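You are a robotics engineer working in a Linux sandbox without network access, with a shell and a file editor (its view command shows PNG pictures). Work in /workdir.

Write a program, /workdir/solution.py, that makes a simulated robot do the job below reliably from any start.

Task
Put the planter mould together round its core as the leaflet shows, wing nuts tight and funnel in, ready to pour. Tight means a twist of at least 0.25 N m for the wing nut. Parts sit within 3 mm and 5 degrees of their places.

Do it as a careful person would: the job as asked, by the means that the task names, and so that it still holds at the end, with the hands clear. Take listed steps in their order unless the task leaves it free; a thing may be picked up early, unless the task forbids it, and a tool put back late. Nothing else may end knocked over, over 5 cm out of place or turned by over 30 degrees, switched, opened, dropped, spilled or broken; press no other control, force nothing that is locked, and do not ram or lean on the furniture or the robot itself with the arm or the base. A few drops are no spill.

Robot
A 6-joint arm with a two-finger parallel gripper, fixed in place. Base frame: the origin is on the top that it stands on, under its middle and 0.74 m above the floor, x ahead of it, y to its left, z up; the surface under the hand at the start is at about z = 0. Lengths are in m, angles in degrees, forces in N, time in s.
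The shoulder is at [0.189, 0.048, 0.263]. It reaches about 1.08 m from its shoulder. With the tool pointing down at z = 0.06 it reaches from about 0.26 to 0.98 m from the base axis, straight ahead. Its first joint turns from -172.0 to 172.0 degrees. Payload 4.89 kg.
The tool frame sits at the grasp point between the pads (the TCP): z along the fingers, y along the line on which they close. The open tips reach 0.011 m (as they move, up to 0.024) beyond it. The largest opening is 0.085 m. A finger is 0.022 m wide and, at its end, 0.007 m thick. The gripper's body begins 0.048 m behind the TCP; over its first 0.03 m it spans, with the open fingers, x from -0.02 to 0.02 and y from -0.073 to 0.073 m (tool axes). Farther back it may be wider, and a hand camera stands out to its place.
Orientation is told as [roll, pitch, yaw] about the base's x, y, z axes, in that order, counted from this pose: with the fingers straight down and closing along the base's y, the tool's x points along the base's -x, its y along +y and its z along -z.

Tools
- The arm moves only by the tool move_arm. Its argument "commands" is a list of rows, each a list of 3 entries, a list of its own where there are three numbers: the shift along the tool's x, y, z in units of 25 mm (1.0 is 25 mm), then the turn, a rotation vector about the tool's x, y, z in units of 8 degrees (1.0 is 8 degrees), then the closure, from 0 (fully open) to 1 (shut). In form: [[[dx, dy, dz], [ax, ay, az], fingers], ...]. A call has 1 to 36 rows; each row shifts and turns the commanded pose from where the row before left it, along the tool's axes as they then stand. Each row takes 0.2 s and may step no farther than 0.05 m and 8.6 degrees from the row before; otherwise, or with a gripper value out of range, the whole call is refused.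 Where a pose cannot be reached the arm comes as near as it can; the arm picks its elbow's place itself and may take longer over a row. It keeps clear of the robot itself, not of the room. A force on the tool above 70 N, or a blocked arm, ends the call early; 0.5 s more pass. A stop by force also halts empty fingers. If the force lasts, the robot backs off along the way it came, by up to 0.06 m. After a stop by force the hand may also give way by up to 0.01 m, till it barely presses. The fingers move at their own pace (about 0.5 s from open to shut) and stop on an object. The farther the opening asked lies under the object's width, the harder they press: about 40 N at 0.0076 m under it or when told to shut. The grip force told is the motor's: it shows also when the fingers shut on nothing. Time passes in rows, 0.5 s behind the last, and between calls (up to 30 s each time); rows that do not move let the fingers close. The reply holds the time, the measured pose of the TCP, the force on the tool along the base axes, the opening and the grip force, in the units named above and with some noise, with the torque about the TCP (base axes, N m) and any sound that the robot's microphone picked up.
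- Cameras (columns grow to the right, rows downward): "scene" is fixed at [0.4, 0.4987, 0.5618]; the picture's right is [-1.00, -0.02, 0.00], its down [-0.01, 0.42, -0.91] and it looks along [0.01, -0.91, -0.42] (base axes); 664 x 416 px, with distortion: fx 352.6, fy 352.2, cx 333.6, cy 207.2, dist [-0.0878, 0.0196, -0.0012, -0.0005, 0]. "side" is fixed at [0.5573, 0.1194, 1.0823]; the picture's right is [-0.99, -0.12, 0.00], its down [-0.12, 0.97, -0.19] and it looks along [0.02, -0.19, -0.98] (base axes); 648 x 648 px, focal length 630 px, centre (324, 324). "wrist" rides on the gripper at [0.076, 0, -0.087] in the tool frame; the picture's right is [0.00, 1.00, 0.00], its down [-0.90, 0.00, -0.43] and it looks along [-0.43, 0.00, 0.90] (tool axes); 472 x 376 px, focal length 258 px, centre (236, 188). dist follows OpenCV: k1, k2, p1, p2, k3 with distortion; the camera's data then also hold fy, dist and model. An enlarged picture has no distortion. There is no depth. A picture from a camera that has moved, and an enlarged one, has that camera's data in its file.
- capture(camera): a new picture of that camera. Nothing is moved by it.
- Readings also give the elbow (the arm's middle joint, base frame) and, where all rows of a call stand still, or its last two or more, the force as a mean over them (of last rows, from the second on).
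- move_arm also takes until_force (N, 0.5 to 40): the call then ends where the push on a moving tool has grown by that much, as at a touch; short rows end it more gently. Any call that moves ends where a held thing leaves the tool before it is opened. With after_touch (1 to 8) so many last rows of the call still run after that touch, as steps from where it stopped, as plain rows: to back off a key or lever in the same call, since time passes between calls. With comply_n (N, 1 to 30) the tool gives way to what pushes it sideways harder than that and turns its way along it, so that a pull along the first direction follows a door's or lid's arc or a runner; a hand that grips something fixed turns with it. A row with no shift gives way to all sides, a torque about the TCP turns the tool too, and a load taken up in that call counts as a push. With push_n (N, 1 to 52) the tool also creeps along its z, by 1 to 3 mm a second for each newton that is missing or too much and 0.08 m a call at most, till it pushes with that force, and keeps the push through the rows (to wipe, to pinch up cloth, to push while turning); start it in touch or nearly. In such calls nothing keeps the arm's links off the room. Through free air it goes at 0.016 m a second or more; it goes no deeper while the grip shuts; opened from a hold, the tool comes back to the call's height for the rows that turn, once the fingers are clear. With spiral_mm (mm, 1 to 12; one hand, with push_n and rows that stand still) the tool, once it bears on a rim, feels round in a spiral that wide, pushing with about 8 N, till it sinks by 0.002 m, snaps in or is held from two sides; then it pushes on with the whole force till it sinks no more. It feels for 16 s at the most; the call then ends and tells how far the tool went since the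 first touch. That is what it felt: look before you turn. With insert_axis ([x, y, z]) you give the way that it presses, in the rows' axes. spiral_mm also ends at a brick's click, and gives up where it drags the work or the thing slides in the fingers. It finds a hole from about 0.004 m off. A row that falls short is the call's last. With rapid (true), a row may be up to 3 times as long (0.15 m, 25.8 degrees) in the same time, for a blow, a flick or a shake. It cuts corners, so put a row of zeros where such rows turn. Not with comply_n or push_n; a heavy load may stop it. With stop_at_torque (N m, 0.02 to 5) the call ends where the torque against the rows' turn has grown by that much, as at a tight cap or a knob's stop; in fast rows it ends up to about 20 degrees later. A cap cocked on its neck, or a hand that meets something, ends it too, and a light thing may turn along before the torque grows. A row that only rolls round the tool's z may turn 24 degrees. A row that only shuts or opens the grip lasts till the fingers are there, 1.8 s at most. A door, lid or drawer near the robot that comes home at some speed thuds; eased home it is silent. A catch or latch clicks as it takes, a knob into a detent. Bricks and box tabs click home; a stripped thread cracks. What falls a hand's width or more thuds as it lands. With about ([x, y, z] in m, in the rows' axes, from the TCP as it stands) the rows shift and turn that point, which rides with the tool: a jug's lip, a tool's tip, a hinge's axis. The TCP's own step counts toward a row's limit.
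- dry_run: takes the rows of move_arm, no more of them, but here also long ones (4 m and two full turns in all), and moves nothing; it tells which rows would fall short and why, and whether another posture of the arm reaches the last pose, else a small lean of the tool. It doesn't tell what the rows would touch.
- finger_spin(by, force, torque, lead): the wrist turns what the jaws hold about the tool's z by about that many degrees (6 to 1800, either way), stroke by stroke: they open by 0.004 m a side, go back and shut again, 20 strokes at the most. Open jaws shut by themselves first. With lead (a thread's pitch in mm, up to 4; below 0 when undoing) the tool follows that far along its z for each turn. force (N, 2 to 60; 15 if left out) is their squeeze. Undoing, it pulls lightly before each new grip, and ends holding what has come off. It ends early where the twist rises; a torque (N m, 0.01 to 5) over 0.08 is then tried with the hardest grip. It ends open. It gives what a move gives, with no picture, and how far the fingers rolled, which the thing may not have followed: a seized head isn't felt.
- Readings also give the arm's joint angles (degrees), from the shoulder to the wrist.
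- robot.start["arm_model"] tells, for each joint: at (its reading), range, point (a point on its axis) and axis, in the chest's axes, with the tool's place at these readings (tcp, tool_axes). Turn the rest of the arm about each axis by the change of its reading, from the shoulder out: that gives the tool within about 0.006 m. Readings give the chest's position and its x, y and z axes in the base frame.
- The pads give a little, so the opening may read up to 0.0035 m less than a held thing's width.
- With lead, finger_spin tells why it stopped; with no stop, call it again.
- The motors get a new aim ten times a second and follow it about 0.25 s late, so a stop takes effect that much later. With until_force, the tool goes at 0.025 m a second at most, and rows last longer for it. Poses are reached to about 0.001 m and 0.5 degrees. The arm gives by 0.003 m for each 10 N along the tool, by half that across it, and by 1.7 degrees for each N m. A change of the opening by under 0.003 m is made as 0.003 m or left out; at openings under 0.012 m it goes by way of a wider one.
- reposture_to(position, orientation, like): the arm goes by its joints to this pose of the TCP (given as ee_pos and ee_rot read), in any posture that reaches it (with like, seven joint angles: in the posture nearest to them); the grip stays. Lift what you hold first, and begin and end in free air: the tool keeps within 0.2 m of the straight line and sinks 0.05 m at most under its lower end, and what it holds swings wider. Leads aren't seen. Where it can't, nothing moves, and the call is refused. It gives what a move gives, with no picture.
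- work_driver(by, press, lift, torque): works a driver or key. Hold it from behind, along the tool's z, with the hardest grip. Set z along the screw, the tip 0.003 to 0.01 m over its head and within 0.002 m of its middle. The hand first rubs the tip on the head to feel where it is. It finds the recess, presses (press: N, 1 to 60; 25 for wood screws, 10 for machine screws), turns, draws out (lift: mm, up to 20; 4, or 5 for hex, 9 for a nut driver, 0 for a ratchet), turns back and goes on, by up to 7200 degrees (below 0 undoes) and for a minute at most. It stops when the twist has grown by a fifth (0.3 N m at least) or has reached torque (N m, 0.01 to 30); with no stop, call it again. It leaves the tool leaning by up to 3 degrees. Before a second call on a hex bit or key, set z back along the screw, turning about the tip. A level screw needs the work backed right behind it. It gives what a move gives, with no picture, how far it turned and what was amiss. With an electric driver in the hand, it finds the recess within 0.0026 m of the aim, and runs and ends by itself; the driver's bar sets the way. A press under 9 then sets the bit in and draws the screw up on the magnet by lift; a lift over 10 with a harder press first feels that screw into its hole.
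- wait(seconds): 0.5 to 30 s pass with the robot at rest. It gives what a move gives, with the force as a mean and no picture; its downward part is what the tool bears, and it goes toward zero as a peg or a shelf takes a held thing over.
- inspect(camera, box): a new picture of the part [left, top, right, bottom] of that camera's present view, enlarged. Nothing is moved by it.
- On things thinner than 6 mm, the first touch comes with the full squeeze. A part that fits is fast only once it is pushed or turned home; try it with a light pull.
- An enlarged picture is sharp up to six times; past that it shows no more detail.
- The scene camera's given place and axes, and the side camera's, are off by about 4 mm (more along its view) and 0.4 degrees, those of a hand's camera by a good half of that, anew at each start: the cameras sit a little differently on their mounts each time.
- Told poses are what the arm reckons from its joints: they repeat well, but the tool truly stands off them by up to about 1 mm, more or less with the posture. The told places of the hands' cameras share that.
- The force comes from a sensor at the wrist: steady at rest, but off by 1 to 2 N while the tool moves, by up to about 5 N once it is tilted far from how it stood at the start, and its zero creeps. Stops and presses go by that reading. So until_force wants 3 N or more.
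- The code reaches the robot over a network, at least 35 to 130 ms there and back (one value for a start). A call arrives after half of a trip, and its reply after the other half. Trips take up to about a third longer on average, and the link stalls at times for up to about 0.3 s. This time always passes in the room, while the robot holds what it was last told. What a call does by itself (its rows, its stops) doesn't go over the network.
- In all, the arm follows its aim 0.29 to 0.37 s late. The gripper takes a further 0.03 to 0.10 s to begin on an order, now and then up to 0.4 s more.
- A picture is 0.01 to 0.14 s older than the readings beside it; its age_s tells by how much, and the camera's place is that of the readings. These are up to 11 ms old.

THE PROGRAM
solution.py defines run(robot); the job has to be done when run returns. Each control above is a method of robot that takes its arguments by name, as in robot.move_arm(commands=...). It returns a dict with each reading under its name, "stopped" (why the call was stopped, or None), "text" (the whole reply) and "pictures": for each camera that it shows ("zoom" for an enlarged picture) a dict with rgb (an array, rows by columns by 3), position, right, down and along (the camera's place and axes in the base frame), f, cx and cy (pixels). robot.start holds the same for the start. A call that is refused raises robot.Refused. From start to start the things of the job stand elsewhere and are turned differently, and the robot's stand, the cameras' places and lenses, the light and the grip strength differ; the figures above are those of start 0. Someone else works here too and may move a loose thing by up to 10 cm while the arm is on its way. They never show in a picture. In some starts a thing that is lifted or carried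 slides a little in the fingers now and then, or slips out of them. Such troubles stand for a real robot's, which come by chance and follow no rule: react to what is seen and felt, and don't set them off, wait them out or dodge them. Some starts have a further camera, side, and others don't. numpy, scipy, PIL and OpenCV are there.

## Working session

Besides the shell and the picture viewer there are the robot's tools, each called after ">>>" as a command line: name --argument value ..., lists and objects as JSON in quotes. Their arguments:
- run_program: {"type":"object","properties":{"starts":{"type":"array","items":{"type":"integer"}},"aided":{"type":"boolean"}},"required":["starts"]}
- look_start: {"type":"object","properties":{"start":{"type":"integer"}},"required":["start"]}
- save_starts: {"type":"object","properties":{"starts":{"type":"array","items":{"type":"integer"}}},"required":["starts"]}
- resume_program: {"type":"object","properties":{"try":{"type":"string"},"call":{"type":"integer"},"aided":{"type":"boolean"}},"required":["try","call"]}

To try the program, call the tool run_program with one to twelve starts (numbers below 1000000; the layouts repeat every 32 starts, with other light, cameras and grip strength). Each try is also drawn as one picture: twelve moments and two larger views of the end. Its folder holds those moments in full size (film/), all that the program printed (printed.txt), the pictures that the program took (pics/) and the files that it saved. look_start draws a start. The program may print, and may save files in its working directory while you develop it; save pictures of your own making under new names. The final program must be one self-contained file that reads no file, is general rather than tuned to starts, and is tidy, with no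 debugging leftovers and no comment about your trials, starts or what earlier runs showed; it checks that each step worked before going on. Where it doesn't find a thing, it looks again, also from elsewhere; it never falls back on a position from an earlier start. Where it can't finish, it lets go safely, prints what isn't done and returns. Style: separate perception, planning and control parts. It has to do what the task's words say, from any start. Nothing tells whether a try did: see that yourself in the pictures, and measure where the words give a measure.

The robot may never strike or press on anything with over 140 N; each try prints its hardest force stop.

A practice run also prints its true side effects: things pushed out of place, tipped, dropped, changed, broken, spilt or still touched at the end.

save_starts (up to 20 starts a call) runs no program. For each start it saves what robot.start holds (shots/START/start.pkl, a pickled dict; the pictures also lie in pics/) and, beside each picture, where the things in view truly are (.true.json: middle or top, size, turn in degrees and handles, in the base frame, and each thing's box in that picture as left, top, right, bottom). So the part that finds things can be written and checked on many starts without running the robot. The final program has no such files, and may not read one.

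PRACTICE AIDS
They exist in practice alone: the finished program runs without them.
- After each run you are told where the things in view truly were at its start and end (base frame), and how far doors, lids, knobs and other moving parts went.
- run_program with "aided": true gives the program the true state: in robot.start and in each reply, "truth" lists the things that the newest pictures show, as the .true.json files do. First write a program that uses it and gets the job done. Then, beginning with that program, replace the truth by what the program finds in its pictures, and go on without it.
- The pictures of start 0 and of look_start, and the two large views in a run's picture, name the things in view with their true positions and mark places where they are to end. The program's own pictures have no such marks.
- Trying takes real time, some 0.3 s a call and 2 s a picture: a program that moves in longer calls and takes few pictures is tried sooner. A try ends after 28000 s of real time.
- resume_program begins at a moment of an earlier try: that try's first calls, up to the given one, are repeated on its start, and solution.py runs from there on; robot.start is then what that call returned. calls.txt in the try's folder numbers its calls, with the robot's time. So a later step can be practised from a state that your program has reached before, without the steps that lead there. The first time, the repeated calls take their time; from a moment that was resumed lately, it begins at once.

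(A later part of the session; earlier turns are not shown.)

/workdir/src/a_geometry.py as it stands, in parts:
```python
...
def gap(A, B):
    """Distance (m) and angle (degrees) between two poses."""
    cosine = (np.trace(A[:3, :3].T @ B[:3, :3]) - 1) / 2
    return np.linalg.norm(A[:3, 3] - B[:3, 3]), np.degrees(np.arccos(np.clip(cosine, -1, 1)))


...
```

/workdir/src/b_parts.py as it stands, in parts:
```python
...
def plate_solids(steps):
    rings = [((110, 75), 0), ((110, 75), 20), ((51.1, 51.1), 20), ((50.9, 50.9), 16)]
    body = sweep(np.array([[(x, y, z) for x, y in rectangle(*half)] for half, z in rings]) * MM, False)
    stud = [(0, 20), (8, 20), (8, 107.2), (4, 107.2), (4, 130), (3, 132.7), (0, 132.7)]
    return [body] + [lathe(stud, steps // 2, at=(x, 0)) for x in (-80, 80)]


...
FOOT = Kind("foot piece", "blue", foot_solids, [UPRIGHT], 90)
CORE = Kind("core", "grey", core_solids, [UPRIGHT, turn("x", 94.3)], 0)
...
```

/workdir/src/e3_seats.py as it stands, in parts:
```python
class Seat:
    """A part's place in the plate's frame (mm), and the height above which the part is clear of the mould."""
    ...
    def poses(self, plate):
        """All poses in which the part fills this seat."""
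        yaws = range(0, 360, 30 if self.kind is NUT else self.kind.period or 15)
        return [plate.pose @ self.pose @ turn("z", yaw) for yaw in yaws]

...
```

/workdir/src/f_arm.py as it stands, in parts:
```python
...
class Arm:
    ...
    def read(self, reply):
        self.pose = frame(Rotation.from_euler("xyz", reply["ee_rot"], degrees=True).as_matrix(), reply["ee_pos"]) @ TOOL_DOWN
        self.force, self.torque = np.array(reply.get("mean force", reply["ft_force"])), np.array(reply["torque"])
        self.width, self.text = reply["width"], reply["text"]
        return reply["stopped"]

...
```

```bash
cd /workdir && cat src/d_kinematics.py src/e1_space.py src/e2_grasps.py src/e3_seats.py
```

```text
# ======================================================================================
# Planning: the arm's kinematics
# ======================================================================================

TOOL_DOWN = frame(np.diag([-1.0, 1.0, -1.0]))


class Kinematics:
    """Closed-form model of the six-joint arm in its elbow-up posture; angles in degrees."""

    FOLDED = 160.5

    def __init__(self, start):
        model, used = start["arm_model"], [0, 1, 3, 4, 5, 6]
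        point, axis = np.array(model["point"])[used], np.array(model["axis"])[used]
        self.limits = np.array(model["range"])[used]
        self.base = point[0] + start["chest position"]
        flat = point - np.outer(point @ axis[1], axis[1])
        self.upper, self.fore = np.linalg.norm(flat[2] - flat[1]), np.linalg.norm(flat[3] - flat[2])
        self.aside = (point[5] - point[0]) @ axis[1]
        self.link = (point[4] - point[5]) @ axis[4]
        self.tool = (model["tcp"] - point[4]) @ axis[5]

    @staticmethod
    def _plane(azimuth):
        c, s = np.cos(azimuth), np.sin(azimuth)
        return np.array([c, s, 0.0]), np.array([-s, c, 0.0])

    @staticmethod
    def swing(shoulder):
        """How far the first joint may turn either way before the arm meets the pole behind it."""
        return (np.interp(shoulder, [21, 27, 33, 38, 43, 50, 55], [-106, -108.5, -112, -114.5, -118, -127, -148]),
                np.interp(shoulder, [-30, -14, -12, -3, 4], [60, 74, 81, 105, 121]))

    def chain(self, q):
        """The tool pose, and the arm's links as capsules: (starts, ends, radii)."""
        q1, q2, q3, q4, q5, q6 = np.radians(q)
        ahead, left = self._plane(q1)
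        elbow = self.base + self.upper * (ahead * np.sin(q2) + UP * np.cos(q2))
        wrist = elbow + self.fore * (ahead * np.sin(q2 + q3) + UP * np.cos(q2 + q3))
        pitch = q2 + q3 - q4
        out, down = ahead * np.cos(pitch) - UP * np.sin(pitch), -ahead * np.sin(pitch) - UP * np.cos(pitch)
        knuckle = wrist + self.aside * left
        centre = knuckle + self.link * out
        z = down * np.sin(q5) + left * np.cos(q5)
        x = -out * np.cos(q6) - cross(z, out) * np.sin(q6)
        pose = frame(np.stack([x, cross(z, x), z], axis=1), centre + self.tool * z)
        links = [(self.base - 0.15 * UP, self.base, 0.07),
                 (self.base, self.base + 0.15 * left, 0.07),
                 (self.base + 0.138 * left, elbow + 0.138 * left, 0.06),
                 (elbow + 0.15 * left, elbow, 0.065),
                 (elbow, wrist, 0.05),
                 (wrist - 0.02 * left, knuckle, 0.046),
                 (knuckle - 0.025 * out, centre, 0.046),
                 (centre - 0.025 * z, centre + 0.13 * z, 0.044)]
        return pose, tuple(np.array(column) for column in zip(*links))

    def solve(self, pose, margin=3.0, bend=12.0):
        """Joint angles for a tool pose; None where it is out of reach or near a joint's end."""
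        x, z = pose[:3, 0], pose[:3, 2]
        centre = pose[:3, 3] - self.tool * z - self.base
        radius = np.hypot(centre[0], centre[1])
        if radius < 1.15 * self.aside:
            return None
        q1 = np.arctan2(centre[1], centre[0]) - np.arcsin(self.aside / radius)
        ahead, left = self._plane(q1)
        if abs(z @ left) > 0.93:
            return None
        pitch = np.arctan2(-z @ ahead, -z[2])
        out = ahead * np.cos(pitch) - UP * np.sin(pitch)
        far, high = centre @ ahead - self.link * np.cos(pitch), centre[2] + self.link * np.sin(pitch)
        cosine = (far ** 2 + high ** 2 - self.upper ** 2 - self.fore ** 2) / (2 * self.upper * self.fore)
        if not np.cos(np.radians(self.FOLDED - bend / 4)) < cosine < np.cos(np.radians(bend)):
            return None
        q3 = np.arccos(cosine)
        q2 = np.arctan2(far, high) - np.arctan2(self.fore * np.sin(q3), self.upper + self.fore * cosine)
        q = np.degrees([q1, q2, q3, q2 + q3 - pitch, np.arccos(z @ left), np.arctan2(-x @ cross(z, out), -x @ out)])
        inside = np.all(q > self.limits[:, 0] + margin) and np.all(q < self.limits[:, 1] - margin)
        return q if inside else None


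# ======================================================================================
# Planning: free space and routes
# ======================================================================================

PLINTH = surface_points(Mesh([slab([(165, 125), (-115, 125), (-115, -220), (165, -220)], 65, 105)]), 12 * MM)
POLE, POLE_RADIUS = np.array([-0.08, -0.17]), 0.065


def distance_to_links(points, starts, ends, radii):
    """The least distance between some points and some capsules."""
    along = ends - starts
    lengths = np.sum(along * along, axis=1, keepdims=True)
    ahead = along @ points.T - np.sum(along * starts, axis=1, keepdims=True)
    share = np.clip(ahead / lengths, 0, 1)
    squares = np.einsum("ij,ij->i", points, points) - 2 * starts @ points.T + share * (share * lengths - 2 * ahead)
    return np.min(np.sqrt(np.maximum(squares.min(axis=1) + np.sum(starts * starts, axis=1), 0)) - radii)


def distances_to_hand(points, opening):
    """For each box of the hand, its distance from the nearest of some points given in the tool frame."""
    low, high = hand_boxes(opening)[..., None]
    outside = np.maximum(np.abs(np.ascontiguousarray(points.T) - (low + high) / 2) - (high - low) / 2, 0)
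    return np.sqrt(np.min(np.einsum("ijk,ijk->ik", outside, outside), axis=1, initial=1.0))


class Space:
    """What stands round the arm: a cloud of points, the table top, and the wall as (normal, offset)."""

    AMPLE = 0.03

    def __init__(self, kinematics, clouds, wall):
        self.kinematics, self.wall = kinematics, wall
        self.cloud = np.vstack([PLINTH, *clouds])
        self.tree = cKDTree(self.cloud)
        self.sparse = self.cloud[np.unique(np.floor(self.cloud / 0.015), axis=0, return_index=True)[1]]

    def room(self, joints, opening, load=None):
        """The free room round the fingers, and round the rest of the hand, the arm and a load (tool-frame points)."""
        tool, links = self.kinematics.chain(joints)
        near = self.cloud[self.tree.query_ball_point(apply(tool, np.array([0.01, 0, -0.06])), 0.125)]
        corners = apply(tool, box_corners(*hand_boxes(opening)))
        hand = np.minimum(distances_to_hand(apply(inverse(tool), near), opening), corners[..., 2].min(axis=1))
        normal, offset = self.wall
        starts, ends, radii = (column[2:] for column in links)
        rest = [self.AMPLE, hand[2:].min(), offset - (corners @ normal).max(),
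                distance_to_links(self.sparse, starts, ends, radii + 0.005),
                np.min(np.minimum(starts[:, 2], ends[:, 2]) - radii),
                np.min(offset - np.maximum(starts @ normal, ends @ normal) - radii),
                distance_to_links(corners.reshape(-1, 3), *(column[:5] for column in links)) - 0.005,
                distance_to_links(np.array([starts[-1], ends[-1]]), *(column[:4] for column in links)) - 0.055]
        low, high = self.kinematics.swing(joints[1])
        outer = np.vstack([corners.reshape(-1, 3), ends[-3:]])
        if not low <= joints[0] <= high or np.linalg.norm(outer[:, :2] - POLE, axis=1).min() < POLE_RADIUS:
            rest.append(0.0)
        if load is not None:
            points = apply(tool, load)
            rest += [self.tree.query(points, distance_upper_bound=self.AMPLE)[0].min(), points[:, 2].min()]
        return min(hand[:2].min(), self.AMPLE), min(rest)


class Router:
    """Finds a short free way for the hand, and what it carries, through poses above the way's two ends."""

    LEVELS, CRUISE = (0.0, 0.03, 0.06, 0.09, 0.13, 0.18, 0.25, 0.35), 0.08

    def __init__(self, space, opening, load=None):
        self.space, self.kinematics, self.opening, self.load = space, space.kinematics, opening, load
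        self.outline = np.vstack([*box_corners(*hand_boxes(opening)), *([] if load is None else [load])])

    def route(self, start, end):
        """The way's legs, each a list of poses, one a row; None if there is no way."""
        nodes = [self.kinematics.solve(pose, margin=0, bend=0) for pose in (start, end)]
        if nodes[0] is None or nodes[1] is None:
            return None
        self.ends = [(pose[:3, 3], self._room(joints)) for pose, joints in zip((start, end), nodes)]
        nodes = np.array(nodes + [joints for pose in (start, end) for joints in self._above(pose)])
        poses = np.array([self.kinematics.chain(joints)[0] for joints in nodes])
        steps = poses[:, None, :3, 3] - poses[:, :3, 3]
        lengths = np.linalg.norm(steps, axis=2) / 0.046 + np.linalg.norm(nodes[:, None] - nodes, axis=2) / 25 + 4
        high = np.array([apply(pose, self.outline)[:, 2].min() >= self.CRUISE for pose in poses])
        steep = np.linalg.norm(steps[..., :2], axis=2) < 0.03 + np.abs(steps[..., 2])
        lengths *= steep | (high & high[:, None])
        for margin in (0.018, 0.008, 0.003):
            way = self._shortest(nodes, lengths.copy(), margin)
            if way:
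                return [self._rows(nodes[a], nodes[b]) for a, b in way]
        return None

    def _above(self, pose):
        """Joint angles for the pose raised, set upright, and drawn toward the middle of the arm's reach."""
        upright = nudged(pose, np.r_[0, 0, 0, unit(cross(UP, pose[:3, 2])) * np.radians(angle_between(pose[:3, 2], -UP))])
        out = (pose[:3, 3] - self.kinematics.base) * (1, 1, 0)
        for level, share, turned in itertools.product(self.LEVELS, (0, 0.15, 0.4, 1), (pose, upright)):
            joints = self.kinematics.solve(shift(*(share * (unit(out) * 0.5 - out) + level * UP)) @ turned, 1.0, 8.0)
            if joints is not None and (turned is pose or gap(pose, upright)[1] > 3):
                yield np.r_[np.clip(joints[0], *self.kinematics.swing(joints[1])), joints[1:]]

    def _shortest(self, nodes, lengths, margin):
        """Takes the shortest way and checks it, striking out what is blocked and shunning its like, till one is free."""
        free = set()
        for _ in range(150):
            before, way = dijkstra(lengths, indices=1, return_predecessors=True)[1], [0]
            while before[way[-1]] >= 0:
                way.append(before[way[-1]])
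            if way[-1] != 1:
                return None
            for a, b in [(a, a) for a in way[1:-1]] + list(zip(way, way[1:])):
                if (a, b) not in free and not self._leg_is_free(nodes[a], nodes[b], margin):
                    lengths[[a, b]] *= 1.0 + 0.2 * (np.array([[a], [b]]) > 1) if a != b else 0
                    lengths[a, b] = lengths[b, a] = 0
                    lengths[:, [a, b]] = lengths[[a, b]].T
                    break
                free.add((a, b))
            else:
                return list(zip(way, way[1:]))
        return None

    def _room(self, joints):
        return min(self.space.room(joints, self.opening, self.load))

    def _leg_is_free(self, a, b, margin):
        count = 1 + int(np.abs(b - a) @ (0.8, 0.8, 0.6, 0.4, 0.3, 0.12))
        for k in sorted(range(1, count + 1), key=lambda k: -(k & -k)):
            joints = a + (b - a) * k / count
            place = self.kinematics.chain(joints)[0][:3, 3]
            near_ends = [0.7 * room - 0.5 * MM + 0.25 * np.linalg.norm((place - at) * (1, 1, 0.1)) for at, room in self.ends]
            if self._room(joints) < min(margin, *near_ends):
                return False
        return True

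    def _rows(self, a, b):
        count = 1
        while True:
            shares = np.arange(count + 1) / count
            shares -= 0.08 * np.sin(2 * np.pi * shares)
            poses = [self.kinematics.chain(a + (b - a) * share)[0] for share in shares]
            excess = max(np.max(np.divide(gap(p, q), (0.046, 8.0))) for p, q in zip(poses, poses[1:]))
            if excess <= 1:
                return poses[1:]
            count = max(count + 1, int(count * excess))


# ======================================================================================
# Planning: grasps, and the transfers that bring a part to its place
# ======================================================================================

class Pinch:
    """Where the pads may take a part (mm): the middle, the line of closing, the width there, how far the
    tips go past the middle, the play when open, the most slant against the part's axis, and a cost."""

    def __init__(self, middle, across, width, depth, play, slant=180, cost=0):
        self.middle, self.across = np.array(middle, float) * MM, np.array(across, float)
        self.width, self.depth, self.opening = width * MM, depth * MM, min((width + play) * MM, FULL_OPENING)
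        self.slant, self.cost = slant, cost


def directions(count, first=0.0, full=180.0):
    return [turn("z", first + k * full / count)[:3, 0] for k in range(count)]


PINCHES = {
    FOOT: [Pinch((0, 0, 17), way, 50.3, 5, 14) for way in directions(4, 22.5)],
    CORE: [Pinch((0, 0, 51), way, 12, 8, 20) for way in directions(12)]
    + [Pinch((0, 0, 26), way, 35, 9, 20, cost=25) for way in directions(12)],
    SIDE: [Pinch((-0.5, 0, 60.5), (1, 0, 0), 19, 5, 12, slant=2),
           Pinch((-0.5, 0, 57), (1, 0, 0), 20, 8, 20, slant=40, cost=25),
           Pinch((-0.5, 0, 38), (0, 1, 0), 64.8, 8, 18, cost=30)]
    + [Pinch((-2.7, 15 * side, 57), (0.924, 0.383 * side, 0), 16.6, 8, 22, slant=55, cost=25) for side in (1, -1)],
    COLLAR: [Pinch(44.6 * way + 28 * UP, way, 6.9, 6.5, 16, slant=55) for way in directions(24, full=360)],
    BAR: [Pinch((x, 0, 8), (0, 1, 0), 33.7, 5.5, 20, cost=abs(x) / 2) for x in (0, 25, -25, 50, -50)],
    NUT: [Pinch((0, 0, 14.5), (1, 0, 0), 42, 8, 14), Pinch((0, 0, 10.5), (0, 0, 1), 21, 6, 18, cost=40)]
    + [Pinch((0, 0, 12), turn("y", angle)[:3, 0], 42, 6, 14, cost=80) for angle in (-60, -30, 30, 60)],
    FUNNEL: [Pinch((0, 0, 41), way, 52, 8, 18) for way in directions(12)],
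}


class Grasp:
    """A pinch and the tool's pose in the part's frame."""

    def __init__(self, kind, pinch, tool):
        self.kind, self.pinch, self.tool = kind, pinch, tool
        self.slant = np.degrees(np.arccos(np.clip(-tool[2, 2], -1, 1)))

    @property
    def load(self):
        return apply(inverse(self.tool), self.kind.points[::3])

    @cached_property
    def fits(self):
        """Whether the hand, open and shut, keeps clear of the part that it takes."""
        points = apply(inverse(self.tool), self.kind.points)
        wide, shut = (distances_to_hand(points, w) for w in (self.pinch.opening, self.pinch.width))
        return wide.min() > 2.5 * MM and shut[2:].min() > 4 * MM


def grasps_of(kind, pose):
    """The ways to take a part as it lies: from above or tilted about the line of closing, which is level.

    Close to the table, a tilted hand takes the part with the lower corners of its pads.
    """
    grasps, local = [], inverse(pose)
    for pinch in PINCHES[kind]:
        across, middle = pose[:3, :3] @ pinch.across, apply(pose, pinch.middle)
        if abs(across[2]) > 0.15:
            continue
        above, height = frame(pos=middle) @ turn("z", heading(across) - 90) @ TOOL_DOWN, middle[2] - 1.6 * MM
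        for tilt in range(-60, 61, 2 if kind is NUT else 5):
            c, s = np.cos(np.radians(tilt)), abs(np.sin(np.radians(tilt))) + 1e-9
            depth = min(pinch.depth, max((height - PAD_HALF * s) / c, 0.9 * height / (s + c)))
            inside = min(PAD_HALF, (height - depth * c + 1e-9) / s)
            tool = above @ turn("y", tilt) @ shift(np.sign(tilt) * (PAD_HALF - inside), 0, depth - finger_reach(pinch.width))
            if min(depth, inside) > 3.3 * MM:
                grasps += [Grasp(kind, pinch, local @ tool @ turn("z", roll)) for roll in (0, 180)]
    return [grasp for grasp in grasps if grasp.slant <= grasp.pinch.slant]


def backed_off(tool, distance):
    return tool @ shift(z=-distance)


class Stop:
    """A pose for a part to be taken from or put in: how far above it the part is clear of everything,
    the most slant of the tool against the part's axis, and the ways to take the part from there."""

    def __init__(self, pose, entry=0.0, slant=180, cost=0.0, grasps=None):
        self.pose, self.entry, self.slant, self.cost, self.grasps = pose, entry, slant, cost, grasps


class Planner:
    """Finds a grasp that suits both where a part lies and where it is to go, by way of the table if need be."""

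    APPROACH, HOVER, EFFORT = 0.055, 0.008, 3000

    def __init__(self, space, part, goals, spots, shunned=()):
        self.space, self.goals, self.shunned = space, goals, list(shunned)
        self.start = Stop(part.pose, entry=0.017, grasps=grasps_of(part.kind, part.pose))
        self.stages, self.ratings, self.onward, self.effort = [], {}, {}, 0
        for rest in range(part.kind is FUNNEL, len(part.kind.rests)):
            grasps = grasps_of(part.kind, part.kind.rests[rest])
            self.stages += [Stop(part.kind.lying(rest, x, y, yaw), cost=8 * rank + 10 * rest, grasps=grasps)
                            for rank, (x, y) in enumerate(spots) for yaw in range(0, 360, 30)]

    def first_transfer(self):
        """(grasp, stop) for the first of as few transfers as may be; None if there is no way."""
        for count in (1, 2, 3):
            for _ in range(4):
                found = self._transfer(self.start, count, choices=10)
                if found is None:
                    break
                grasp, stop = found
                lifted, hovering = (shift(z=s.entry + self.HOVER) @ s.pose @ grasp.tool for s in (self.start, stop))
                if Router(self.space, grasp.pinch.width, grasp.load).route(lifted, hovering):
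                    return found
                self.shunned.append(self.start.pose @ grasp.tool)
        return None

    def _leads_on(self, stage, count):
        if (stage, count) not in self.onward:
            self.onward[stage, count] = count == 0 or self._transfer(stage, count, choices=1) is not None
        return self.onward[stage, count]

    def _transfer(self, start, count, choices):
        """The best of the first few pairs of grasp and stop from which the goal is reached in count transfers."""
        grasps, stops = start.grasps, self.goals if count == 1 else self.stages
        if not grasps or not stops:
            return None
        tools = np.array([grasp.tool for grasp in grasps])
        picks, places = start.pose @ tools, np.array([stop.pose for stop in stops])[:, None] @ tools
        tilts = [np.degrees(np.arccos(np.clip(-poses[..., 2, 2], -1, 1))) for poses in (picks, places)]
        costs = sum(tilt + tilt ** 2 / 60 for tilt in tilts) + [grasp.pinch.cost for grasp in grasps]
        costs += np.array([[stop.cost] for stop in stops]) + np.random.default_rng(0).random(costs.shape)
        for tool in self.shunned:
            costs += [60 * (gap(pick, tool)[1] < 20) for pick in picks]
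        costs[(tilts[1] > 65) | (np.array([grasp.slant for grasp in grasps]) > [[stop.slant] for stop in stops])] = np.inf
        found = [(np.inf, None)]
        for j, i in zip(*np.unravel_index(np.argsort(costs, axis=None), costs.shape)):
            if costs[j, i] >= min(cost for cost, _ in found) or len(found) > choices:
                break
            if self.onward.get((stops[j], count - 1), True) and self.ratings.get((grasps[i], stops[j]), True):
                taking = self._rating(grasps[i], start)
                putting = taking and self._rating(grasps[i], stops[j])
                if putting and self._leads_on(stops[j], count - 1):
                    swing = 0.04 * abs(taking[1][5] - putting[1][5])
                    found.append((costs[j, i] + taking[0] + putting[0] + swing, (grasps[i], stops[j])))
        return min(found, key=lambda entry: entry[0])[1]

    def _rating(self, grasp, stop):
        if (grasp, stop) not in self.ratings:
            self.ratings[grasp, stop] = self._rate(grasp, stop)
        return self.ratings[grasp, stop]

    def _rate(self, grasp, stop):
        """A penalty for being cramped or stretched, and the joint angles; None if the hand cannot get there."""
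        tool, opening = stop.pose @ grasp.tool, grasp.pinch.opening
        heights = apply(tool, box_corners(*hand_boxes(opening)))[..., 2]
        if heights[:2].min() < 1.0 * MM or heights[2:].min() < 4 * MM:
            return None
        poses = [tool, shift(z=stop.entry + self.HOVER) @ tool, backed_off(tool, 0.02), backed_off(tool, self.APPROACH)]
        solutions = list(itertools.takewhile(lambda joints: joints is not None,
                                             (self.space.kinematics.solve(pose, margin=6.0) for pose in poses)))
        if len(solutions) < len(poses) or self.effort > self.EFFORT:
            return None
        self.effort += 1
        least = 1.0
        for joints in solutions:
            fingers, rest = self.space.room(joints, opening)
            if fingers < 0.9 * MM or rest < 4 * MM:
                return None
            least = min(least, rest)
        stretch = max(0.0, 30 - min(joints[2] for joints in solutions))
        return (1500 * max(0.0, 0.02 - least) + stretch, solutions[0]) if grasp.fits else None


class Seat:
    """A part's place in the plate's frame (mm), and the height above which the part is clear of the mould."""

    def __init__(self, kind, x, height, entry, yaw=0):
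        self.kind, self.entry = kind, (entry - height) * MM
        self.pose = turn("z", yaw) @ shift(x * MM, 0, height * MM)
        self.part = None

    def poses(self, plate):
        """All poses in which the part fills this seat."""
        yaws = range(0, 360, 30 if self.kind is NUT else self.kind.period or 15)
        return [plate.pose @ self.pose @ turn("z", yaw) for yaw in yaws]

    def goals(self, plate):
        return [Stop(pose, self.entry, 3 if self.kind is NUT else 180) for pose in self.poses(plate)]


def leaflet_steps():
    return [[Seat(FOOT, 0, 16, 20)],
            [Seat(CORE, 0, 38, 49)],
            [Seat(SIDE, SIDE_RADIUS, 24, 98, yaw) for yaw in (45, 135, 225, 315)],
            [Seat(COLLAR, 0, 72, 98)],
            [Seat(BAR, 0, 107.2, 133)],
            [Seat(NUT, x, 121, 133) for x in (-80, 80)],
            [Seat(FUNNEL, 0, 107.6, 121)]]
```

```bash
cd /workdir && cat src/f_arm.py dev/exp1.py dev/run1.py dev/common.py dev/load.py truthlib.py t_plan.py
```

```text
# ======================================================================================
# Control: the arm and its camera
# ======================================================================================

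class Mishap(Exception):
    """A step went wrong in a way that looking again and another attempt may put right."""


class Arm:
    """Turns tool poses into rows, and keeps the latest readings."""

    def __init__(self, robot):
        self.robot = robot
        self.read(robot.start)
        self.aim, self.opening = self.pose, FULL_OPENING

    def read(self, reply):
        self.pose = frame(Rotation.from_euler("xyz", reply["ee_rot"], degrees=True).as_matrix(), reply["ee_pos"]) @ TOOL_DOWN
        self.force, self.torque = np.array(reply.get("mean force", reply["ft_force"])), np.array(reply["torque"])
        self.width, self.text = reply["width"], reply["text"]
        return reply["stopped"]

    def rows(self, poses):
        closure = float(np.clip(1 - self.opening / FULL_OPENING, 0, 1))
        steps = [inverse(a) @ b for a, b in zip([self.aim] + poses, poses)]
        return [[(s[:3, 3] / 0.025).tolist(), (np.degrees(rotation_vector(s)) / 8).tolist(), closure] for s in steps]

    def follow(self, poses, **options):
        """Go through the poses, one a row; returns why the arm stopped early, or None."""
        for first in range(0, len(poses), 36):
            chunk = poses[first:first + 36]
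            stopped = self.read(self.robot.move_arm(commands=self.rows(chunk), **options))
            distance, angle = gap(self.pose, chunk[-1])
            if not stopped and (distance > 0.008 or angle > 4):
                stopped = "fell short"
            self.aim = self.pose if stopped else chunk[-1]
            if stopped:
                return stopped
        return None

    def go(self, *poses, step=0.02, **options):
        """Go straight from pose to pose."""
        return self.follow([p for a, b in zip([self.aim, *poses], poses) for p in straight(a, b, step)], **options)

    def grip(self, opening):
        self.opening = opening
        return self.follow([self.aim])

    def steered(self, pose):
        """The pose to aim at so that the tool, which lags a little behind its aim, arrives at the given one."""
        return pose @ inverse(self.pose) @ self.aim


class Eyes:
    """Takes pictures with the hand's camera."""

    def __init__(self, robot, arm):
        self.robot, self.arm, self.lens = robot, arm, np.zeros(7)
        self.sample = robot.capture(camera="wrist")["pictures"]["wrist"]
        self.mount = inverse(arm.pose) @ Picture(self.sample, self.lens).told

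    def predicted(self, tool):
        """The camera as it would be with the tool at some pose."""
        picture = Picture(self.sample, self.lens, self.mount, self.arm.width)
        picture.tool, picture.told = tool, tool @ self.mount
        return picture

    def wide(self):
        return Picture(self.robot.capture(camera="wrist")["pictures"]["wrist"], self.lens, self.mount, self.arm.width)

    def close(self, points, margin=0.012):
        """A picture enlarged on some points and their surroundings."""
        view = self.predicted(self.arm.pose)
        pixels = np.clip(view.pixels(points), 0, view.size)
        extra = margin * view.f / np.linalg.norm(points.mean(axis=0) - view.eye)
        share = np.max((np.ptp(pixels, axis=0) + 2 * extra) / view.size)
        if share > 0.85:
            return self.wide()
        size = np.rint(view.size * max(share, 0.2))
        corner = np.clip(np.rint((pixels.min(axis=0) + pixels.max(axis=0) - size) / 2), 0, view.size - size)
        reply = self.robot.inspect(camera="wrist", box=[int(v) for v in (*corner, *(corner + size))])
        return Picture(reply["pictures"]["zoom"], self.lens, self.mount, self.arm.width)
import pickle,os,json
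from PIL import Image
np.set_printoptions(precision=2,suppress=True,linewidth=170)
LOG=open('log.txt','w'); N=[0]
def log(*a): print(*a,file=LOG,flush=True)
def dpose(A,B): return np.r_[(B[:3,3]-A[:3,3])*1e3,np.degrees(rotation_vector(B@inverse(A)))]
def snap(name,pic,parts,others=()):
    im=pic.rgb.copy(); P,n=visible_edges(pic,parts,others)
    if len(P):
        u=pic.pixels(P); d=pic.distance_to_edge(u,n)
        for (x,y),e in zip(np.rint(u).astype(int),d): im[y,x:x+2]=(0,255,0) if e<1.6 else (255,0,255)
    m=pic.hand_mask().astype(np.uint8); im[(m-cv2.erode(m,np.ones((3,3))))>0]=(255,255,0)
    N[0]+=1; Image.fromarray(im).save('o%03d_%s.png'%(N[0],name))
    pickle.dump(dict(rgb=pic.rgb,f=pic.f,centre=pic.centre,told=pic.told,tool=pic.tool,opening=pic.opening,lens=pic.lens.copy(),parts=[(p.kind.name,p.pose) for p in parts],others=[(p.kind.name,p.pose) for p in others]),open('o%03d_%s.pkl'%(N[0],name),'wb'))
def fit(name,parts,pics,spread,others,about=None,**k):
    f=Fit(parts,pics,spread,others,about,**k); log(' fit',N[0]+1,name,'%.2f'%f.score,dpose(f.about,f.motion@f.about),'doubt',f.doubt*[1e3,1e3,1e3,57,57,57])
    for p,T in zip(parts,f.poses): p.pose=T
    for p in pics: snap(name,p,parts,others)
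    return f
def state(arm,name,st=None): log(' ',name,'STOP '+st if st else '','off',dpose(arm.aim,arm.pose),'F',arm.force,'T',arm.torque,'w %.1f'%(arm.width*1e3),[l for l in arm.text.split('\n') if 'sound' in l or 'heard' in l])
class Exp:
    def __init__(s,robot):
        s.robot=robot; s.arm=Arm(robot); s.eyes=Eyes(robot,s.arm); s.K=Kinematics(robot.start)
        s.parts,s.clouds,s.wall=true_world(robot.start['truth']); s.plate=[p for p in s.parts if p.kind is PLATE][0]; s.mould=[s.plate]; s.allp=[Part(p.kind,p.pose) for p in s.parts]
    def space(s,but=None): return Space(s.K,s.clouds+[p.points for p in s.parts if p is not but],s.wall)
    def travel(s,pose,opening,held=None):
        load=None if held is None else apply(inverse(s.arm.pose),held.points[::3])
        for leg in Router(s.space(held),opening,load).route(s.arm.aim,pose):
            st=s.arm.follow(leg)
            if st: state(s.arm,'travel',st); raise Mishap(st)
    def calibrate(s):
        pics=[]; c=s.plate.pose[:3,3]; az=heading(c-s.K.base)
        for roll,z,d in((-110,0.19,0.04),(0,0.3,0.09),(110,0.24,0.06)):
            T=shift(c[0],c[1],z)@turn('z',az+roll)@shift(-d)@TOOL_DOWN
            s.travel(T,FULL_OPENING); pics.append(s.eyes.close(s.plate.points))
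        f=Fit([s.plate],pics,leeway(3,3,1,0,0,2),[p for p in s.parts if p is not s.plate],lens_spread=np.r_[leeway(2,2,2,.3,.3,.3),0.015])
        s.eyes.lens+=f.lens_change; log('calib',f.score,dpose(s.plate.pose,f.poses[0]),s.eyes.lens*1e3); s.plate.pose=f.poses[0]
        for p in pics: snap('calib',p,[s.plate])
    def pick(s,part,g):
        arm=s.arm; others=[p for p in s.parts if p is not part]; yaw=3*(part.kind.period>0 or part.pose[2,2]<.9)
        arm.opening=g.pinch.opening; s.travel(backed_off(part.pose@g.tool,0.055),g.pinch.opening)
        fit('look',[part],[s.eyes.close(part.points)],leeway(3,3,.5,0,0,yaw),others)
        T=part.pose@g.tool; st=arm.go(backed_off(T,0.04),T,step=0.005,until_force=8); state(arm,'down',st)
        fit('between',[part],[s.eyes.close(part.points)],leeway(1,1,.5,0,0,yaw/2),others); log('  miss',dpose(np.eye(4),inverse(arm.pose)@part.pose@g.tool))
        st=arm.grip(0); state(arm,'shut',st); hold=inverse(arm.pose)@part.pose
        st=arm.go(shift(z=0.025)@arm.aim,step=0.01); state(arm,'lift',st); part.pose=arm.pose@hold
        return hold
    def hover(s,part,g,hold,stop,final):
        arm=s.arm; others=[p for p in s.parts if p is not part]; rel=inverse(s.plate.pose)@stop.pose
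        up=shift(z=stop.entry+0.008); s.travel(up@stop.pose@inverse(hold),g.pinch.width,part)
        for n in range(3):
            part.pose=arm.pose@hold; pic=s.eyes.close(part.points)
            fit('held',[part],[pic],leeway(2,.7,2,1.5,4,2 if part.kind.period or g.slant>3 or part.kind is COLLAR else 0),others,about=arm.pose@shift(z=finger_reach(arm.width)-0.006)); hold=inverse(pic.tool)@part.pose
            if final: fit('mould',s.mould,[s.eyes.wide()],leeway(1.5,1.5,.5,0,0,.5),[p for p in s.parts if p not in s.mould],about=s.plate.pose)
            goal=s.plate.pose@rel if final else stop.pose; T=up@goal@inverse(hold); log('  err',dpose(part.pose,up@goal))
            d,a=gap(part.pose,up@goal)
            if d<0.0005 and a<0.5: break
            arm.go(arm.steered(T)); state(arm,'steer')
        return goal,hold
    def put(s,part,g,hold,stop,final):
        arm=s.arm; goal,hold=s.hover(part,g,hold,stop,final); T=arm.steered(goal@inverse(hold)); f0=arm.force
        if part.kind is SIDE and final:
            out=shift(*(goal[:3,0]*0.003)); st=arm.go(out@arm.aim,shift(z=0.007)@out@T,shift(z=0.006)@T,step=0.005,until_force=8); state(arm,'lead',st)
        st=arm.go(shift(z=-0.0015)@T,step=0.002,until_force=8); state(arm,'insert',st); log('  short',dpose(goal,arm.pose@hold),'dF',arm.force-f0)
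        if st:
            a=arm.pose; arm.follow([arm.aim]*2); log('  after',dpose(a,arm.pose),arm.force-f0)
        part.pose=arm.pose@hold
        st=arm.grip(g.pinch.opening); state(arm,'open',st); arm.go(backed_off(arm.aim,0.055),step=0.012); state(arm,'back')
        fit('placed',[part],[s.eyes.close(part.points)],leeway(1.5,1.5,1.5,2,2,2*(part.kind.period>0)),[p for p in s.parts if p is not part]); log('  off seat',dpose(goal,part.pose))
    def fill(s,seat,last=True):
        part=[p for p in s.parts if p.kind is seat.kind and p not in s.mould][0]
        while True:
            sp=s.space(part); g,stop=Planner(sp,part,seat.goals(s.plate),true_spots(sp,s.allp,part.centre)).first_transfer(); final=stop.grasps is None
            log(seat.kind.name,'slant %.0f'%g.slant,'final',final)
            hold=s.pick(part,g)
            if final and not last: return part,g,hold,stop
            s.put(part,g,hold,stop,final)
            if final: s.mould.append(part); return
            R=[angle_between(part.pose[2,:3],r[2,:3]) for r in part.kind.rests]; part.pose=frame(stop.pose[:3,:3],np.r_[part.pose[:2,3],stop.pose[2,3]])
def run(robot):
    e=Exp(robot); e.calibrate()
    for step in leaflet_steps()[:5]:
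        for seat in step: e.fill(seat)
    part,g,hold,stop=e.fill(leaflet_steps()[5][0],last=False)
    goal,hold=e.hover(part,g,hold,stop,True)
    pickle.dump(dict(goal=goal,hold=hold,aim=e.arm.aim,lens=e.eyes.lens,mount=e.eyes.mount,parts=[(p.kind.name,p.pose) for p in e.parts]),open('state.pkl','wb'))
import sys,pickle,glob,time
sys.path.insert(0,'/workdir')
from mont import mont
from truthlib import *
NAME={'clamping plate':'PLATE','foot piece':'FOOT','core':'CORE','side piece':'SIDE','collar':'COLLAR','clamp bar':'BAR','wing nut':'NUT','sprue funnel':'FUNNEL'}
def true_pose(t):
    k=globals()[NAME[t['name']]]; c=np.array(t['centre'],float)
    if k is SIDE:
        R=turn('z',t['yaw']+45); return k,frame(R[:3,:3],c-apply(R,np.array([32.6-SIDE_RADIUS,0,33])*MM))
    if k is NUT: return k,k.lying(1,c[0],c[1],t['yaw'])
    if k is FUNNEL and t['tilt']>30: return k,None
    return k,k.lying(0,c[0],c[1],t['yaw'])
def true_world(th):
    parts=[];clouds=[];wall=(np.array([1.,0,0]),5.)
    for t in th:
        c=np.array(t['centre'],float)
        if t['name'] in NAME:
            k,p=true_pose(t)
            if p is None: p=k.lying(1,c[0],c[1],t['yaw'])
            parts.append(Part(k,p))
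        elif t['name']=='leaflet':
            T=shift(c[0],c[1])@turn('z',t['yaw'])
            m=Mesh([sweep(np.array([[(x,-96.5,0),(x,57,265),(x,96,0)] for x in(-210,210)])*MM,False)])
            clouds.append(apply(T,surface_points(m,0.008))); n=T[:3,1]; wall=(n,n@apply(T,np.array([0,0.105,0])))
        elif abs(t['foot_top_z'][0])<0.01:
            s=np.array(t['size'])*500
            clouds.append(apply(shift(c[0],c[1])@turn('z',t['yaw']),surface_points(Mesh([slab(rectangle(s[0],s[1]),0,2*s[2])]),0.006)))
    return parts,clouds,wall
def true_spots(space,parts,near):
    g=np.stack(np.meshgrid(np.arange(-1,1,.02),np.arange(-1,1,.02)),-1).reshape(-1,2)
    r=np.linalg.norm(g-space.kinematics.base[:2],axis=1); g=g[(r>.38)&(r<.72)]
    hull=cv2.convexHull(np.array([p.centre[:2] for p in parts],np.float32))
    g=g[[cv2.pointPolygonTest(hull,tuple(map(float,x)),True)>-0.06 for x in g]]
    d=cKDTree(space.cloud[:,:2]).query(g)[0]; sc=np.minimum(d,0.16)-0.1*np.linalg.norm(g-near[:2],axis=1); out=[]
    for i in np.argsort(-sc):
        if d[i]>0.06 and all(np.linalg.norm(g[i]-o)>0.1 for o in out): out.append(g[i])
    return out[:3]
def parts_of_room(sp,joints,opening,load=None):
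    tool,links=sp.kinematics.chain(joints); corners=apply(tool,box_corners(*hand_boxes(opening))); n,o=sp.wall; s,e,r=(c[2:] for c in links)
    h=distances_to_hand(apply(inverse(tool),sp.cloud),opening)
    d=dict(fing=h[:2].min()+0.003,hand=h[2:].min(),htab=corners[2:,:,2].min(),hwall=o-(corners@n).max(),links=distance_to_links(sp.sparse,s,e,r+.005).min(),ltab=np.min(np.minimum(s[:,2],e[:,2])-r),lwall=np.min(o-np.maximum(s@n,e@n)-r),
      self=distance_to_links(corners.reshape(-1,3),*(c[:5] for c in links)).min()-.005,self2=distance_to_links(np.array([s[-1],e[-1]]),*(c[:4] for c in links)).min()-.055,
      pole=float(sp.kinematics.swing(joints[1])[0]<=joints[0]<=sp.kinematics.swing(joints[1])[1]))
    if load is not None: d['load']=sp.tree.query(apply(tool,load))[0].min()
    k=min(d,key=d.get); return k,d[k]
def why(sp,g,stop):
    tool=stop.pose@g.tool; h=apply(tool,box_corners(*hand_boxes(g.pinch.opening)))[...,2]
    if h[2:].min()<.004: return 'table'
    for i,p in enumerate([tool,shift(z=stop.entry+.008)@tool,backed_off(tool,.02),backed_off(tool,.055)]):
        q=sp.kinematics.solve(p,6)
        if q is None: return 'ik%d'%i
        k,v=parts_of_room(sp,q,g.pinch.opening)
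        if v<.004: return k+str(i)
    return 'ok' if g.fits else 'fits'
import glob as _g
for _f in sorted(_g.glob('/workdir/src/*.py')): exec(compile(open(_f).read(),_f,'exec'))
exec(open('/workdir/dev/common.py').read())
np.set_printoptions(precision=2,suppress=True,linewidth=170)
def overlay(pic,parts,others=(),hand=False):
    im=pic.rgb.copy()
    if parts:
        P,n=visible_edges(pic,parts,others); u=pic.pixels(P); d=pic.distance_to_edge(u,n)
        for (x,y),e in zip(np.rint(u).astype(int),d): im[y:y+2,x:x+2]=(0,255,0) if e<1.6 else (255,0,255)
    if hand:
        m=pic.hand_mask().astype(np.uint8); im[(m-cv2.erode(m,np.ones((3,3))))>0]=(255,255,0)
    return im
def dpose(A,B):
    return np.r_[(B[:3,3]-A[:3,3])*1e3,np.degrees(rotation_vector(B@inverse(A)))]
KIND={k.name:k for k in KINDS}
def reload_pic(f,lens=None):
    d=pickle.load(open(f,'rb')); T=d['told']
    p=Picture(dict(rgb=d['rgb'],f=d['f'],cx=d['centre'][0]+.5,cy=d['centre'][1]+.5,right=T[:3,0],down=T[:3,1],along=T[:3,2],position=T[:3,3]),d['lens'].copy() if lens is None else lens,inverse(d['tool'])@T,d['opening'])
    return p,[Part(KIND[n],P) for n,P in d.get('parts',[])],[Part(KIND[n],P) for n,P in d.get('others',[])]
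import json,glob,pickle,os
import numpy as np
def things(s):
    th={}
    for f in sorted(glob.glob(f'/workdir/shots/{s}/pics/*.true.json')):
        for t in json.load(open(f))['things']:
            th[(t['name'],tuple(t['centre']))]=t
    return [th[k] for k in sorted(th)]
def start(s): return pickle.load(open(f'/workdir/shots/{s}/start.pkl','rb'))
exec(open('dev/load.py').read())
from collections import Counter
for s in (map(int,sys.argv[1:]) if sys.argv[1:] else range(32)):
    K=Kinematics(start(s)); parts,clouds,wall=true_world(things(s)); allp=[Part(p.kind,p.pose) for p in parts]
    plate=[p for p in parts if p.kind is PLATE][0]; out=[]; t0=time.time(); placed=[]
    for step in leaflet_steps():
        for seat in step:
            c=[p for p in parts if p.kind is seat.kind and p not in placed]
            if not c: out.append('none'); continue
            txt=''
            for part in c:
                sp=Space(K,clouds+[p.points for p in parts if p is not part],wall)
                if Planner(sp,part,seat.goals(plate),true_spots(sp,allp,part.centre)).first_transfer(): break
            for n in range(4):
                sp=Space(K,clouds+[p.points for p in parts if p is not part],wall); spots=true_spots(sp,allp,part.centre)
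                pl=Planner(sp,part,seat.goals(plate),spots); r=pl.first_transfer()
                if r is None:
                    txt+='FAIL(r%.2f az%.0f q%d spots%d) %s %s'%(np.linalg.norm((part.centre-K.base)[:2]),heading(part.centre-K.base),pl.effort,len(spots),dict(Counter(why(sp,g,pl.start) for g in pl.start.grasps)),dict(Counter(why(sp,g,o) for g in grasps_of(part.kind,part.kind.rests[0]) for o in pl.goals if g.slant<=o.slant))); part.pose=seat.poses(plate)[0]; break
                g,goal=r; a=part.pose@g.tool; b=goal.pose@g.tool
                ta,tb=angle_between(a[:3,2],-UP),angle_between(b[:3,2],-UP)
                A,B,load=shift(z=.025)@a,shift(z=goal.entry+.008)@b,apply(inverse(g.tool),part.kind.points[::3])
                t1=time.time(); R=Router(sp,g.pinch.width,load).route(A,B)
                if time.time()-t1>3 or R and len(R)>3: txt+='slow%.0f/%d '%(time.time()-t1,len(R or []))
                if R is None:
                    qa,qb=K.solve(A),K.solve(B); txt+='%.0f>%.0f NOROUTE q%s>%s '%(ta,tb,qa.round(),qb.round())
                part.pose=goal.pose
                if goal.grasps is None: break
            placed.append(part)
            if txt: out.append(seat.kind.name[:4]+':'+txt)
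    print(s,'%.0fs'%(time.time()-t0),'|'.join(out),flush=True)
```

View /workdir/start0/pics/000_side.png

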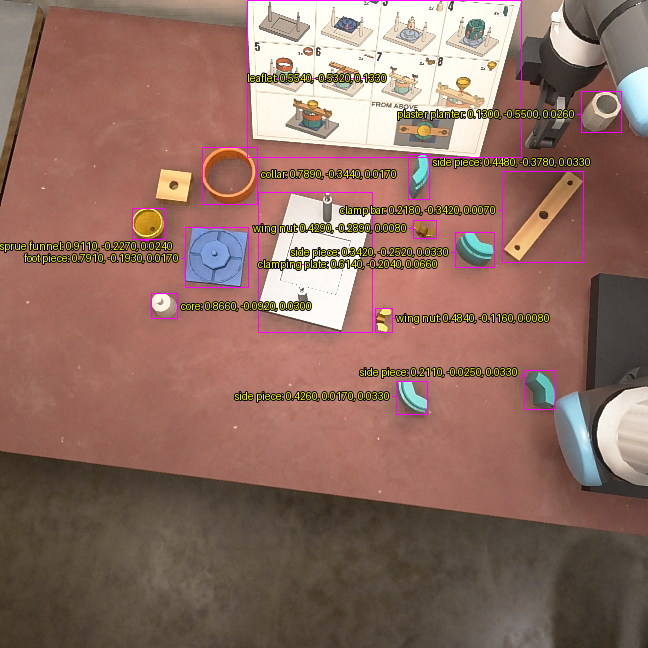

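```bash
cd /workdir && python3 - <<'E'
import re
p='src/b_parts.py'; s=open(p).read()
s=s.replace("((50.9, 50.9), 16)]","((50.9, 50.9), 17)]"); open(p,'w').write(s)
p='src/e3_seats.py'; s=open(p).read()
s=s.replace("Seat(FOOT, 0, 16, 20)","Seat(FOOT, 0, 17, 20)").replace("Seat(CORE, 0, 38, 49)","Seat(CORE, 0, 39, 50)").replace("SIDE_RADIUS, 24, 98","SIDE_RADIUS, 25, 99").replace("COLLAR, 0, 72, 98","COLLAR, 0, 73, 99")
open(p,'w').write(s)
p='dev/exp1.py'; s=open(p).read()
s=s.replace("if final: s.mould.append(part); return","if final:\n                part.pose=min(seat.poses(s.plate),key=lambda T:gap(T,part.pose)[1]); s.mould.append(part); return")
open(p,'w').write(s)
E
cat mont.py build.py; cat runs/011_start0/log.txt | cut -c1-170 | head -80
```

```text
import sys,pickle,numpy as np
from PIL import Image
def mont(ims,cols,out='/workdir/v.png',scale=1):
    ims=[Image.fromarray(i) if isinstance(i,np.ndarray) else i for i in ims]
    w=int(max(i.size[0] for i in ims)*scale);h=int(max(i.size[1] for i in ims)*scale)
    M=Image.new('RGB',(w*cols,h*((len(ims)+cols-1)//cols)))
    for k,i in enumerate(ims): M.paste(i.resize((int(i.size[0]*scale),int(i.size[1]*scale)),Image.LANCZOS),((k%cols)*w,(k//cols)*h))
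    M.save(out)
if __name__=='__main__':
    ims=[pickle.load(open(f,'rb'))['rgb'] if f.endswith('pkl') else Image.open(f).convert('RGB') for f in sys.argv[3:]]
    mont(ims,int(sys.argv[1]),scale=float(sys.argv[2]))
import glob,sys
src=''.join(open(f).read() for f in sorted(glob.glob('/workdir/src/*.py')))
for f in sys.argv[1:]: src+='\n\n'+open(f).read()
open('/workdir/solution.py','w').write(src); compile(src,'solution.py','exec'); print(src.count('\n'),'lines')
calib 0.9294871794871795 [-0.63 -0.06 -0.68  0.    0.    0.71] [ 0.38 -1.8  -3.67 -3.32 -1.7  -3.78 -6.41]
foot piece slant 0 final True
 fit 4 look 0.88 [ 0.05 -0.26 -1.37  0.    0.    0.51] doubt [0.06 0.07 0.16 0.   0.   0.13]
  down  off [ 0.45 -0.14 -0.78  0.23  0.21 -0.31] F [-0.5 -0.1  0.2] T [ 0.01 -0.05  0.01] w 64.0 []
 fit 5 between 0.87 [-0.03 -0.24 -0.34  0.    0.   -0.02] doubt [0.06 0.07 0.13 0.   0.   0.13]
  miss [ 0.1  -0.49 -0.44 -0.1  -0.3  -0.29]
  shut  off [ 0.05 -0.14  0.22  0.09  0.04 -0.01] F [-0.44  0.31  2.47] T [-0.35  0.23 -0.08] w 50.4 []
  lift  off [-0.45  0.36 -0.98  0.18  0.08 -0.01] F [-0.7 -0.2 -1.5] T [ 0.01 -0.1  -0.02] w 50.4 []
 fit 6 held 0.84 [-0.83 -0.51 -4.8   0.07  0.19  0.02] doubt [0.07 0.08 0.15 0.23 0.21 0.14]
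 fit 7 mould 0.96 [-0.11 -0.7  -0.49  0.    0.   -0.08] doubt [0.05 0.17 0.17 0.   0.   0.14]
  err [ 0.37 -0.05  4.63 -0.02 -0.38 -0.18]
  steer  off [ 0.35  0.4  -0.66  0.07 -0.01 -0.19] F [-0.7 -0.2 -2. ] T [ 0.03 -0.1   0.  ] w 50.0 []
 fit 8 held 0.85 [ 0.32 -0.67 -0.29 -0.05 -0.01 -0.04] doubt [0.07 0.09 0.15 0.22 0.21 0.14]
 fit 9 mould 0.94 [-0.08 -0.19 -0.34  0.    0.   -0.01] doubt [0.05 0.17 0.18 0.   0.   0.14]
  err [-0.36 -0.13  0.3  -0.07  0.21  0.31]
  insert STOP stopped in row 7: the force on the tool changed by as much as was asked; the commanded pose now lies on the row's line, as far along as the tool got off [0.
  short [ 0.04 -0.1   0.75  0.   -0.1   0.13] dF [-0.7  1.   3.7]
  after [ 0.    0.    0.   -0.03  0.1   0.  ] [-0.11  0.44  2.31]
  open  off [0. 0. 0. 0. 0. 0.] F [-0.7   0.15 -0.13] T [-0.03 -0.06 -0.01] w 64.5 []
  back  off [-0.51  0.33  0.    0.    0.    0.  ] F [-0.2 -0.1 -0.6] T [ 0.   -0.02 -0.02] w 64.5 []
 fit 10 placed 0.89 [ 0.62 -0.24 -0.02  0.01  0.01 -0.03] doubt [0.07 0.07 0.2  0.23 0.24 0.13]
  off seat [ 0.6  -0.36  0.73 -0.01  0.01  0.09]
core slant 0 final True
 fit 11 look 0.93 [-0.67  0.34 -0.42  0.    0.    0.  ] doubt [0.03 0.1  0.23 0.   0.   0.  ]
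  down  off [ 0.07 -0.24 -0.17  0.18  0.13  0.  ] F [-0.7 -0.1 -0.1] T [ 0.01 -0.1   0.02] w 32.3 []
 fit 12 between 0.93 [ 0.13 -0.29 -0.53  0.    0.    0.  ] doubt [0.03 0.11 0.18 0.   0.   0.  ]
  miss [-0.06  0.06  0.36 -0.1  -0.2   0.  ]
  shut  off [ 0.07 -0.24 -0.17  0.09  0.11  0.  ] F [-0.89 -0.14  0.2 ] T [-0.01 -0.14  0.  ] w 11.5 []
  lift  off [-0.03 -0.24 -0.27  0.09  0.11  0.  ] F [-0.7 -0.2 -1.2] T [ 0.01 -0.09  0.  ] w 11.5 []
 fit 13 held 0.87 [-0.1   0.53  0.07 -0.19  0.16  0.  ] doubt [0.21 0.05 0.33 0.11 0.2  0.  ]
 fit 14 mould 0.86 [0.04 0.54 0.15 0.   0.   0.04] doubt [0.1  0.14 0.29 0.   0.   0.13]
  err [ 0.43 -0.   -0.17  0.19 -0.16  0.16]
  insert  off [-0.68  0.19  3.25 -0.01  0.03 -0.28] F [-1.6  3.   7. ] T [ 0.19 -0.01 -0.01] w 11.5 []
  short [-0.56 -0.    1.49 -0.01  0.03 -0.15] dF [-0.6  3.   7.4]
  open  off [-0.68  0.39  3.15 -0.11  0.07 -0.28] F [-0.41 -0.57  0.45] T [ 0.08 -0.04  0.  ] w 32.3 []
  back  off [-0.62  0.   -0.05 -0.11  0.07 -0.28] F [-0.4  0.1 -0.5] T [-0.02 -0.05 -0.02] w 32.3 []
 fit 15 placed 0.85 [ 0.55 -0.85  0.15 -0.13  0.05  0.  ] doubt [0.06 0.11 0.3  0.13 0.1  0.  ]
  off seat [-0.04 -0.92  1.65 -0.14  0.09 -0.15]
side piece slant 15 final True
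 fit 16 look 0.94 [-0.72 -0.32 -1.2   0.    0.   -0.2 ] doubt [0.05 0.05 0.2  0.   0.   0.11]
  down  off [-0.98 -0.27  1.27 -0.31  0.06  0.17] F [-0.5 -0.1 -1.3] T [ 0.06 -0.1   0.  ] w 82.7 []
 fit 17 between 0.93 [ 0.25 -0.05 -0.09  0.    0.    0.  ] doubt [0.05 0.05 0.12 0.   0.   0.11]
  miss [0.41 0.97 1.51 0.05 0.3  0.19]
  shut  off [-0.98 -0.47  1.57 -0.04  0.13  0.13] F [-0.82  0.07  1.19] T [ 0.16 -0.03  0.  ] w 64.5 []
  lift  off [-0.58  0.43  0.67 -0.04  0.13  0.13] F [-0.6  0.9 -2.4] T [-0.07 -0.1  -0.04] w 64.5 []
 fit 18 held 0.94 [-1.46 -1.17 -0.27 -0.34 -0.36  0.07] doubt [0.09 0.06 0.13 0.11 0.09 0.14]
 fit 19 mould 0.89 [ 0.09  0.13  0.14  0.    0.   -0.06] doubt [0.18 0.2  0.43 0.   0.   0.19]
  err [ 1.61  1.41 -0.14  0.42  0.42  0.03]
  steer  off [ 0.01 -0.61 -0.25  0.07 -0.03 -0.21] F [-0.6 -1.  -1.6] T [ 0.13 -0.08 -0.04] w 64.5 []
 fit 20 held 0.94 [ 0.49 -0.38 -0.03 -0.08  0.07  0.02] doubt [0.09 0.06 0.13 0.11 0.09 0.14]
 fit 21 mould 0.89 [ 0.14  0.14  0.01  0.    0.   -0.03] doubt [0.19 0.2  0.43 0.   0.   0.19]
  err [-0.59  1.25  0.85 -0.07 -0.1   0.  ]
  steer  off [ 0.09 -0.47 -0.29  0.2   0.02 -0.23] F [-0.5 -1.3 -1.8] T [ 0.17 -0.06 -0.05] w 64.5 []
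 fit 22 held 0.94 [ 0.72 -0.34  0.19 -0.05  0.03  0.02] doubt [0.09 0.06 0.13 0.11 0.09 0.14]
 fit 23 mould 0.92 [ 0.24 -0.04  0.09  0.    0.    0.01] doubt [0.18 0.21 0.44 0.   0.   0.2 ]
  err [-0.51  0.07 -0.07 -0.08 -0.08  0.01]
  steer  off [-0.05 -0.08  0.38 -0.15  0.06 -0.27] F [-0.5 -0.7 -2. ] T [ 0.1  -0.04 -0.05] w 64.5 []
  lead  off [-0.5  -0.1  -0.96 -0.22  0.2   0.06] F [-0.5 -0.1 -1.1] T [-0.01 -0.06 -0.03] w 64.5 []
  insert STOP stopped in row 4: the force on the tool changed by as much as was asked; the commanded pose now lies on the row's line, as far along as the tool got off [0.
  short [-0.02 -0.44  0.67 -0.    0.07  0.3 ] dF [0.2 0.1 2.8]
  after [0. 0. 0. 0. 0. 0.] [ 0.37 -0.17  2.49]
  open  off [ 0.   0.  -0.1  0.   0.   0. ] F [-0.26 -1.02  0.1 ] T [ 0.14 -0.05 -0.04] w 83.2 []
  back  off [-0.62 -0.39 -0.32  0.    0.    0.  ] F [-0.2 -0.5 -1.7] T [ 0.08  0.   -0.05] w 83.2 []
 fit 24 placed 0.97 [ 0.15  0.09  0.16  0.01 -0.08  0.24] doubt [0.06 0.05 0.23 0.1  0.11 0.1 ]
  off seat [ 0.18 -0.34  0.83  0.   -0.01  0.55]
```

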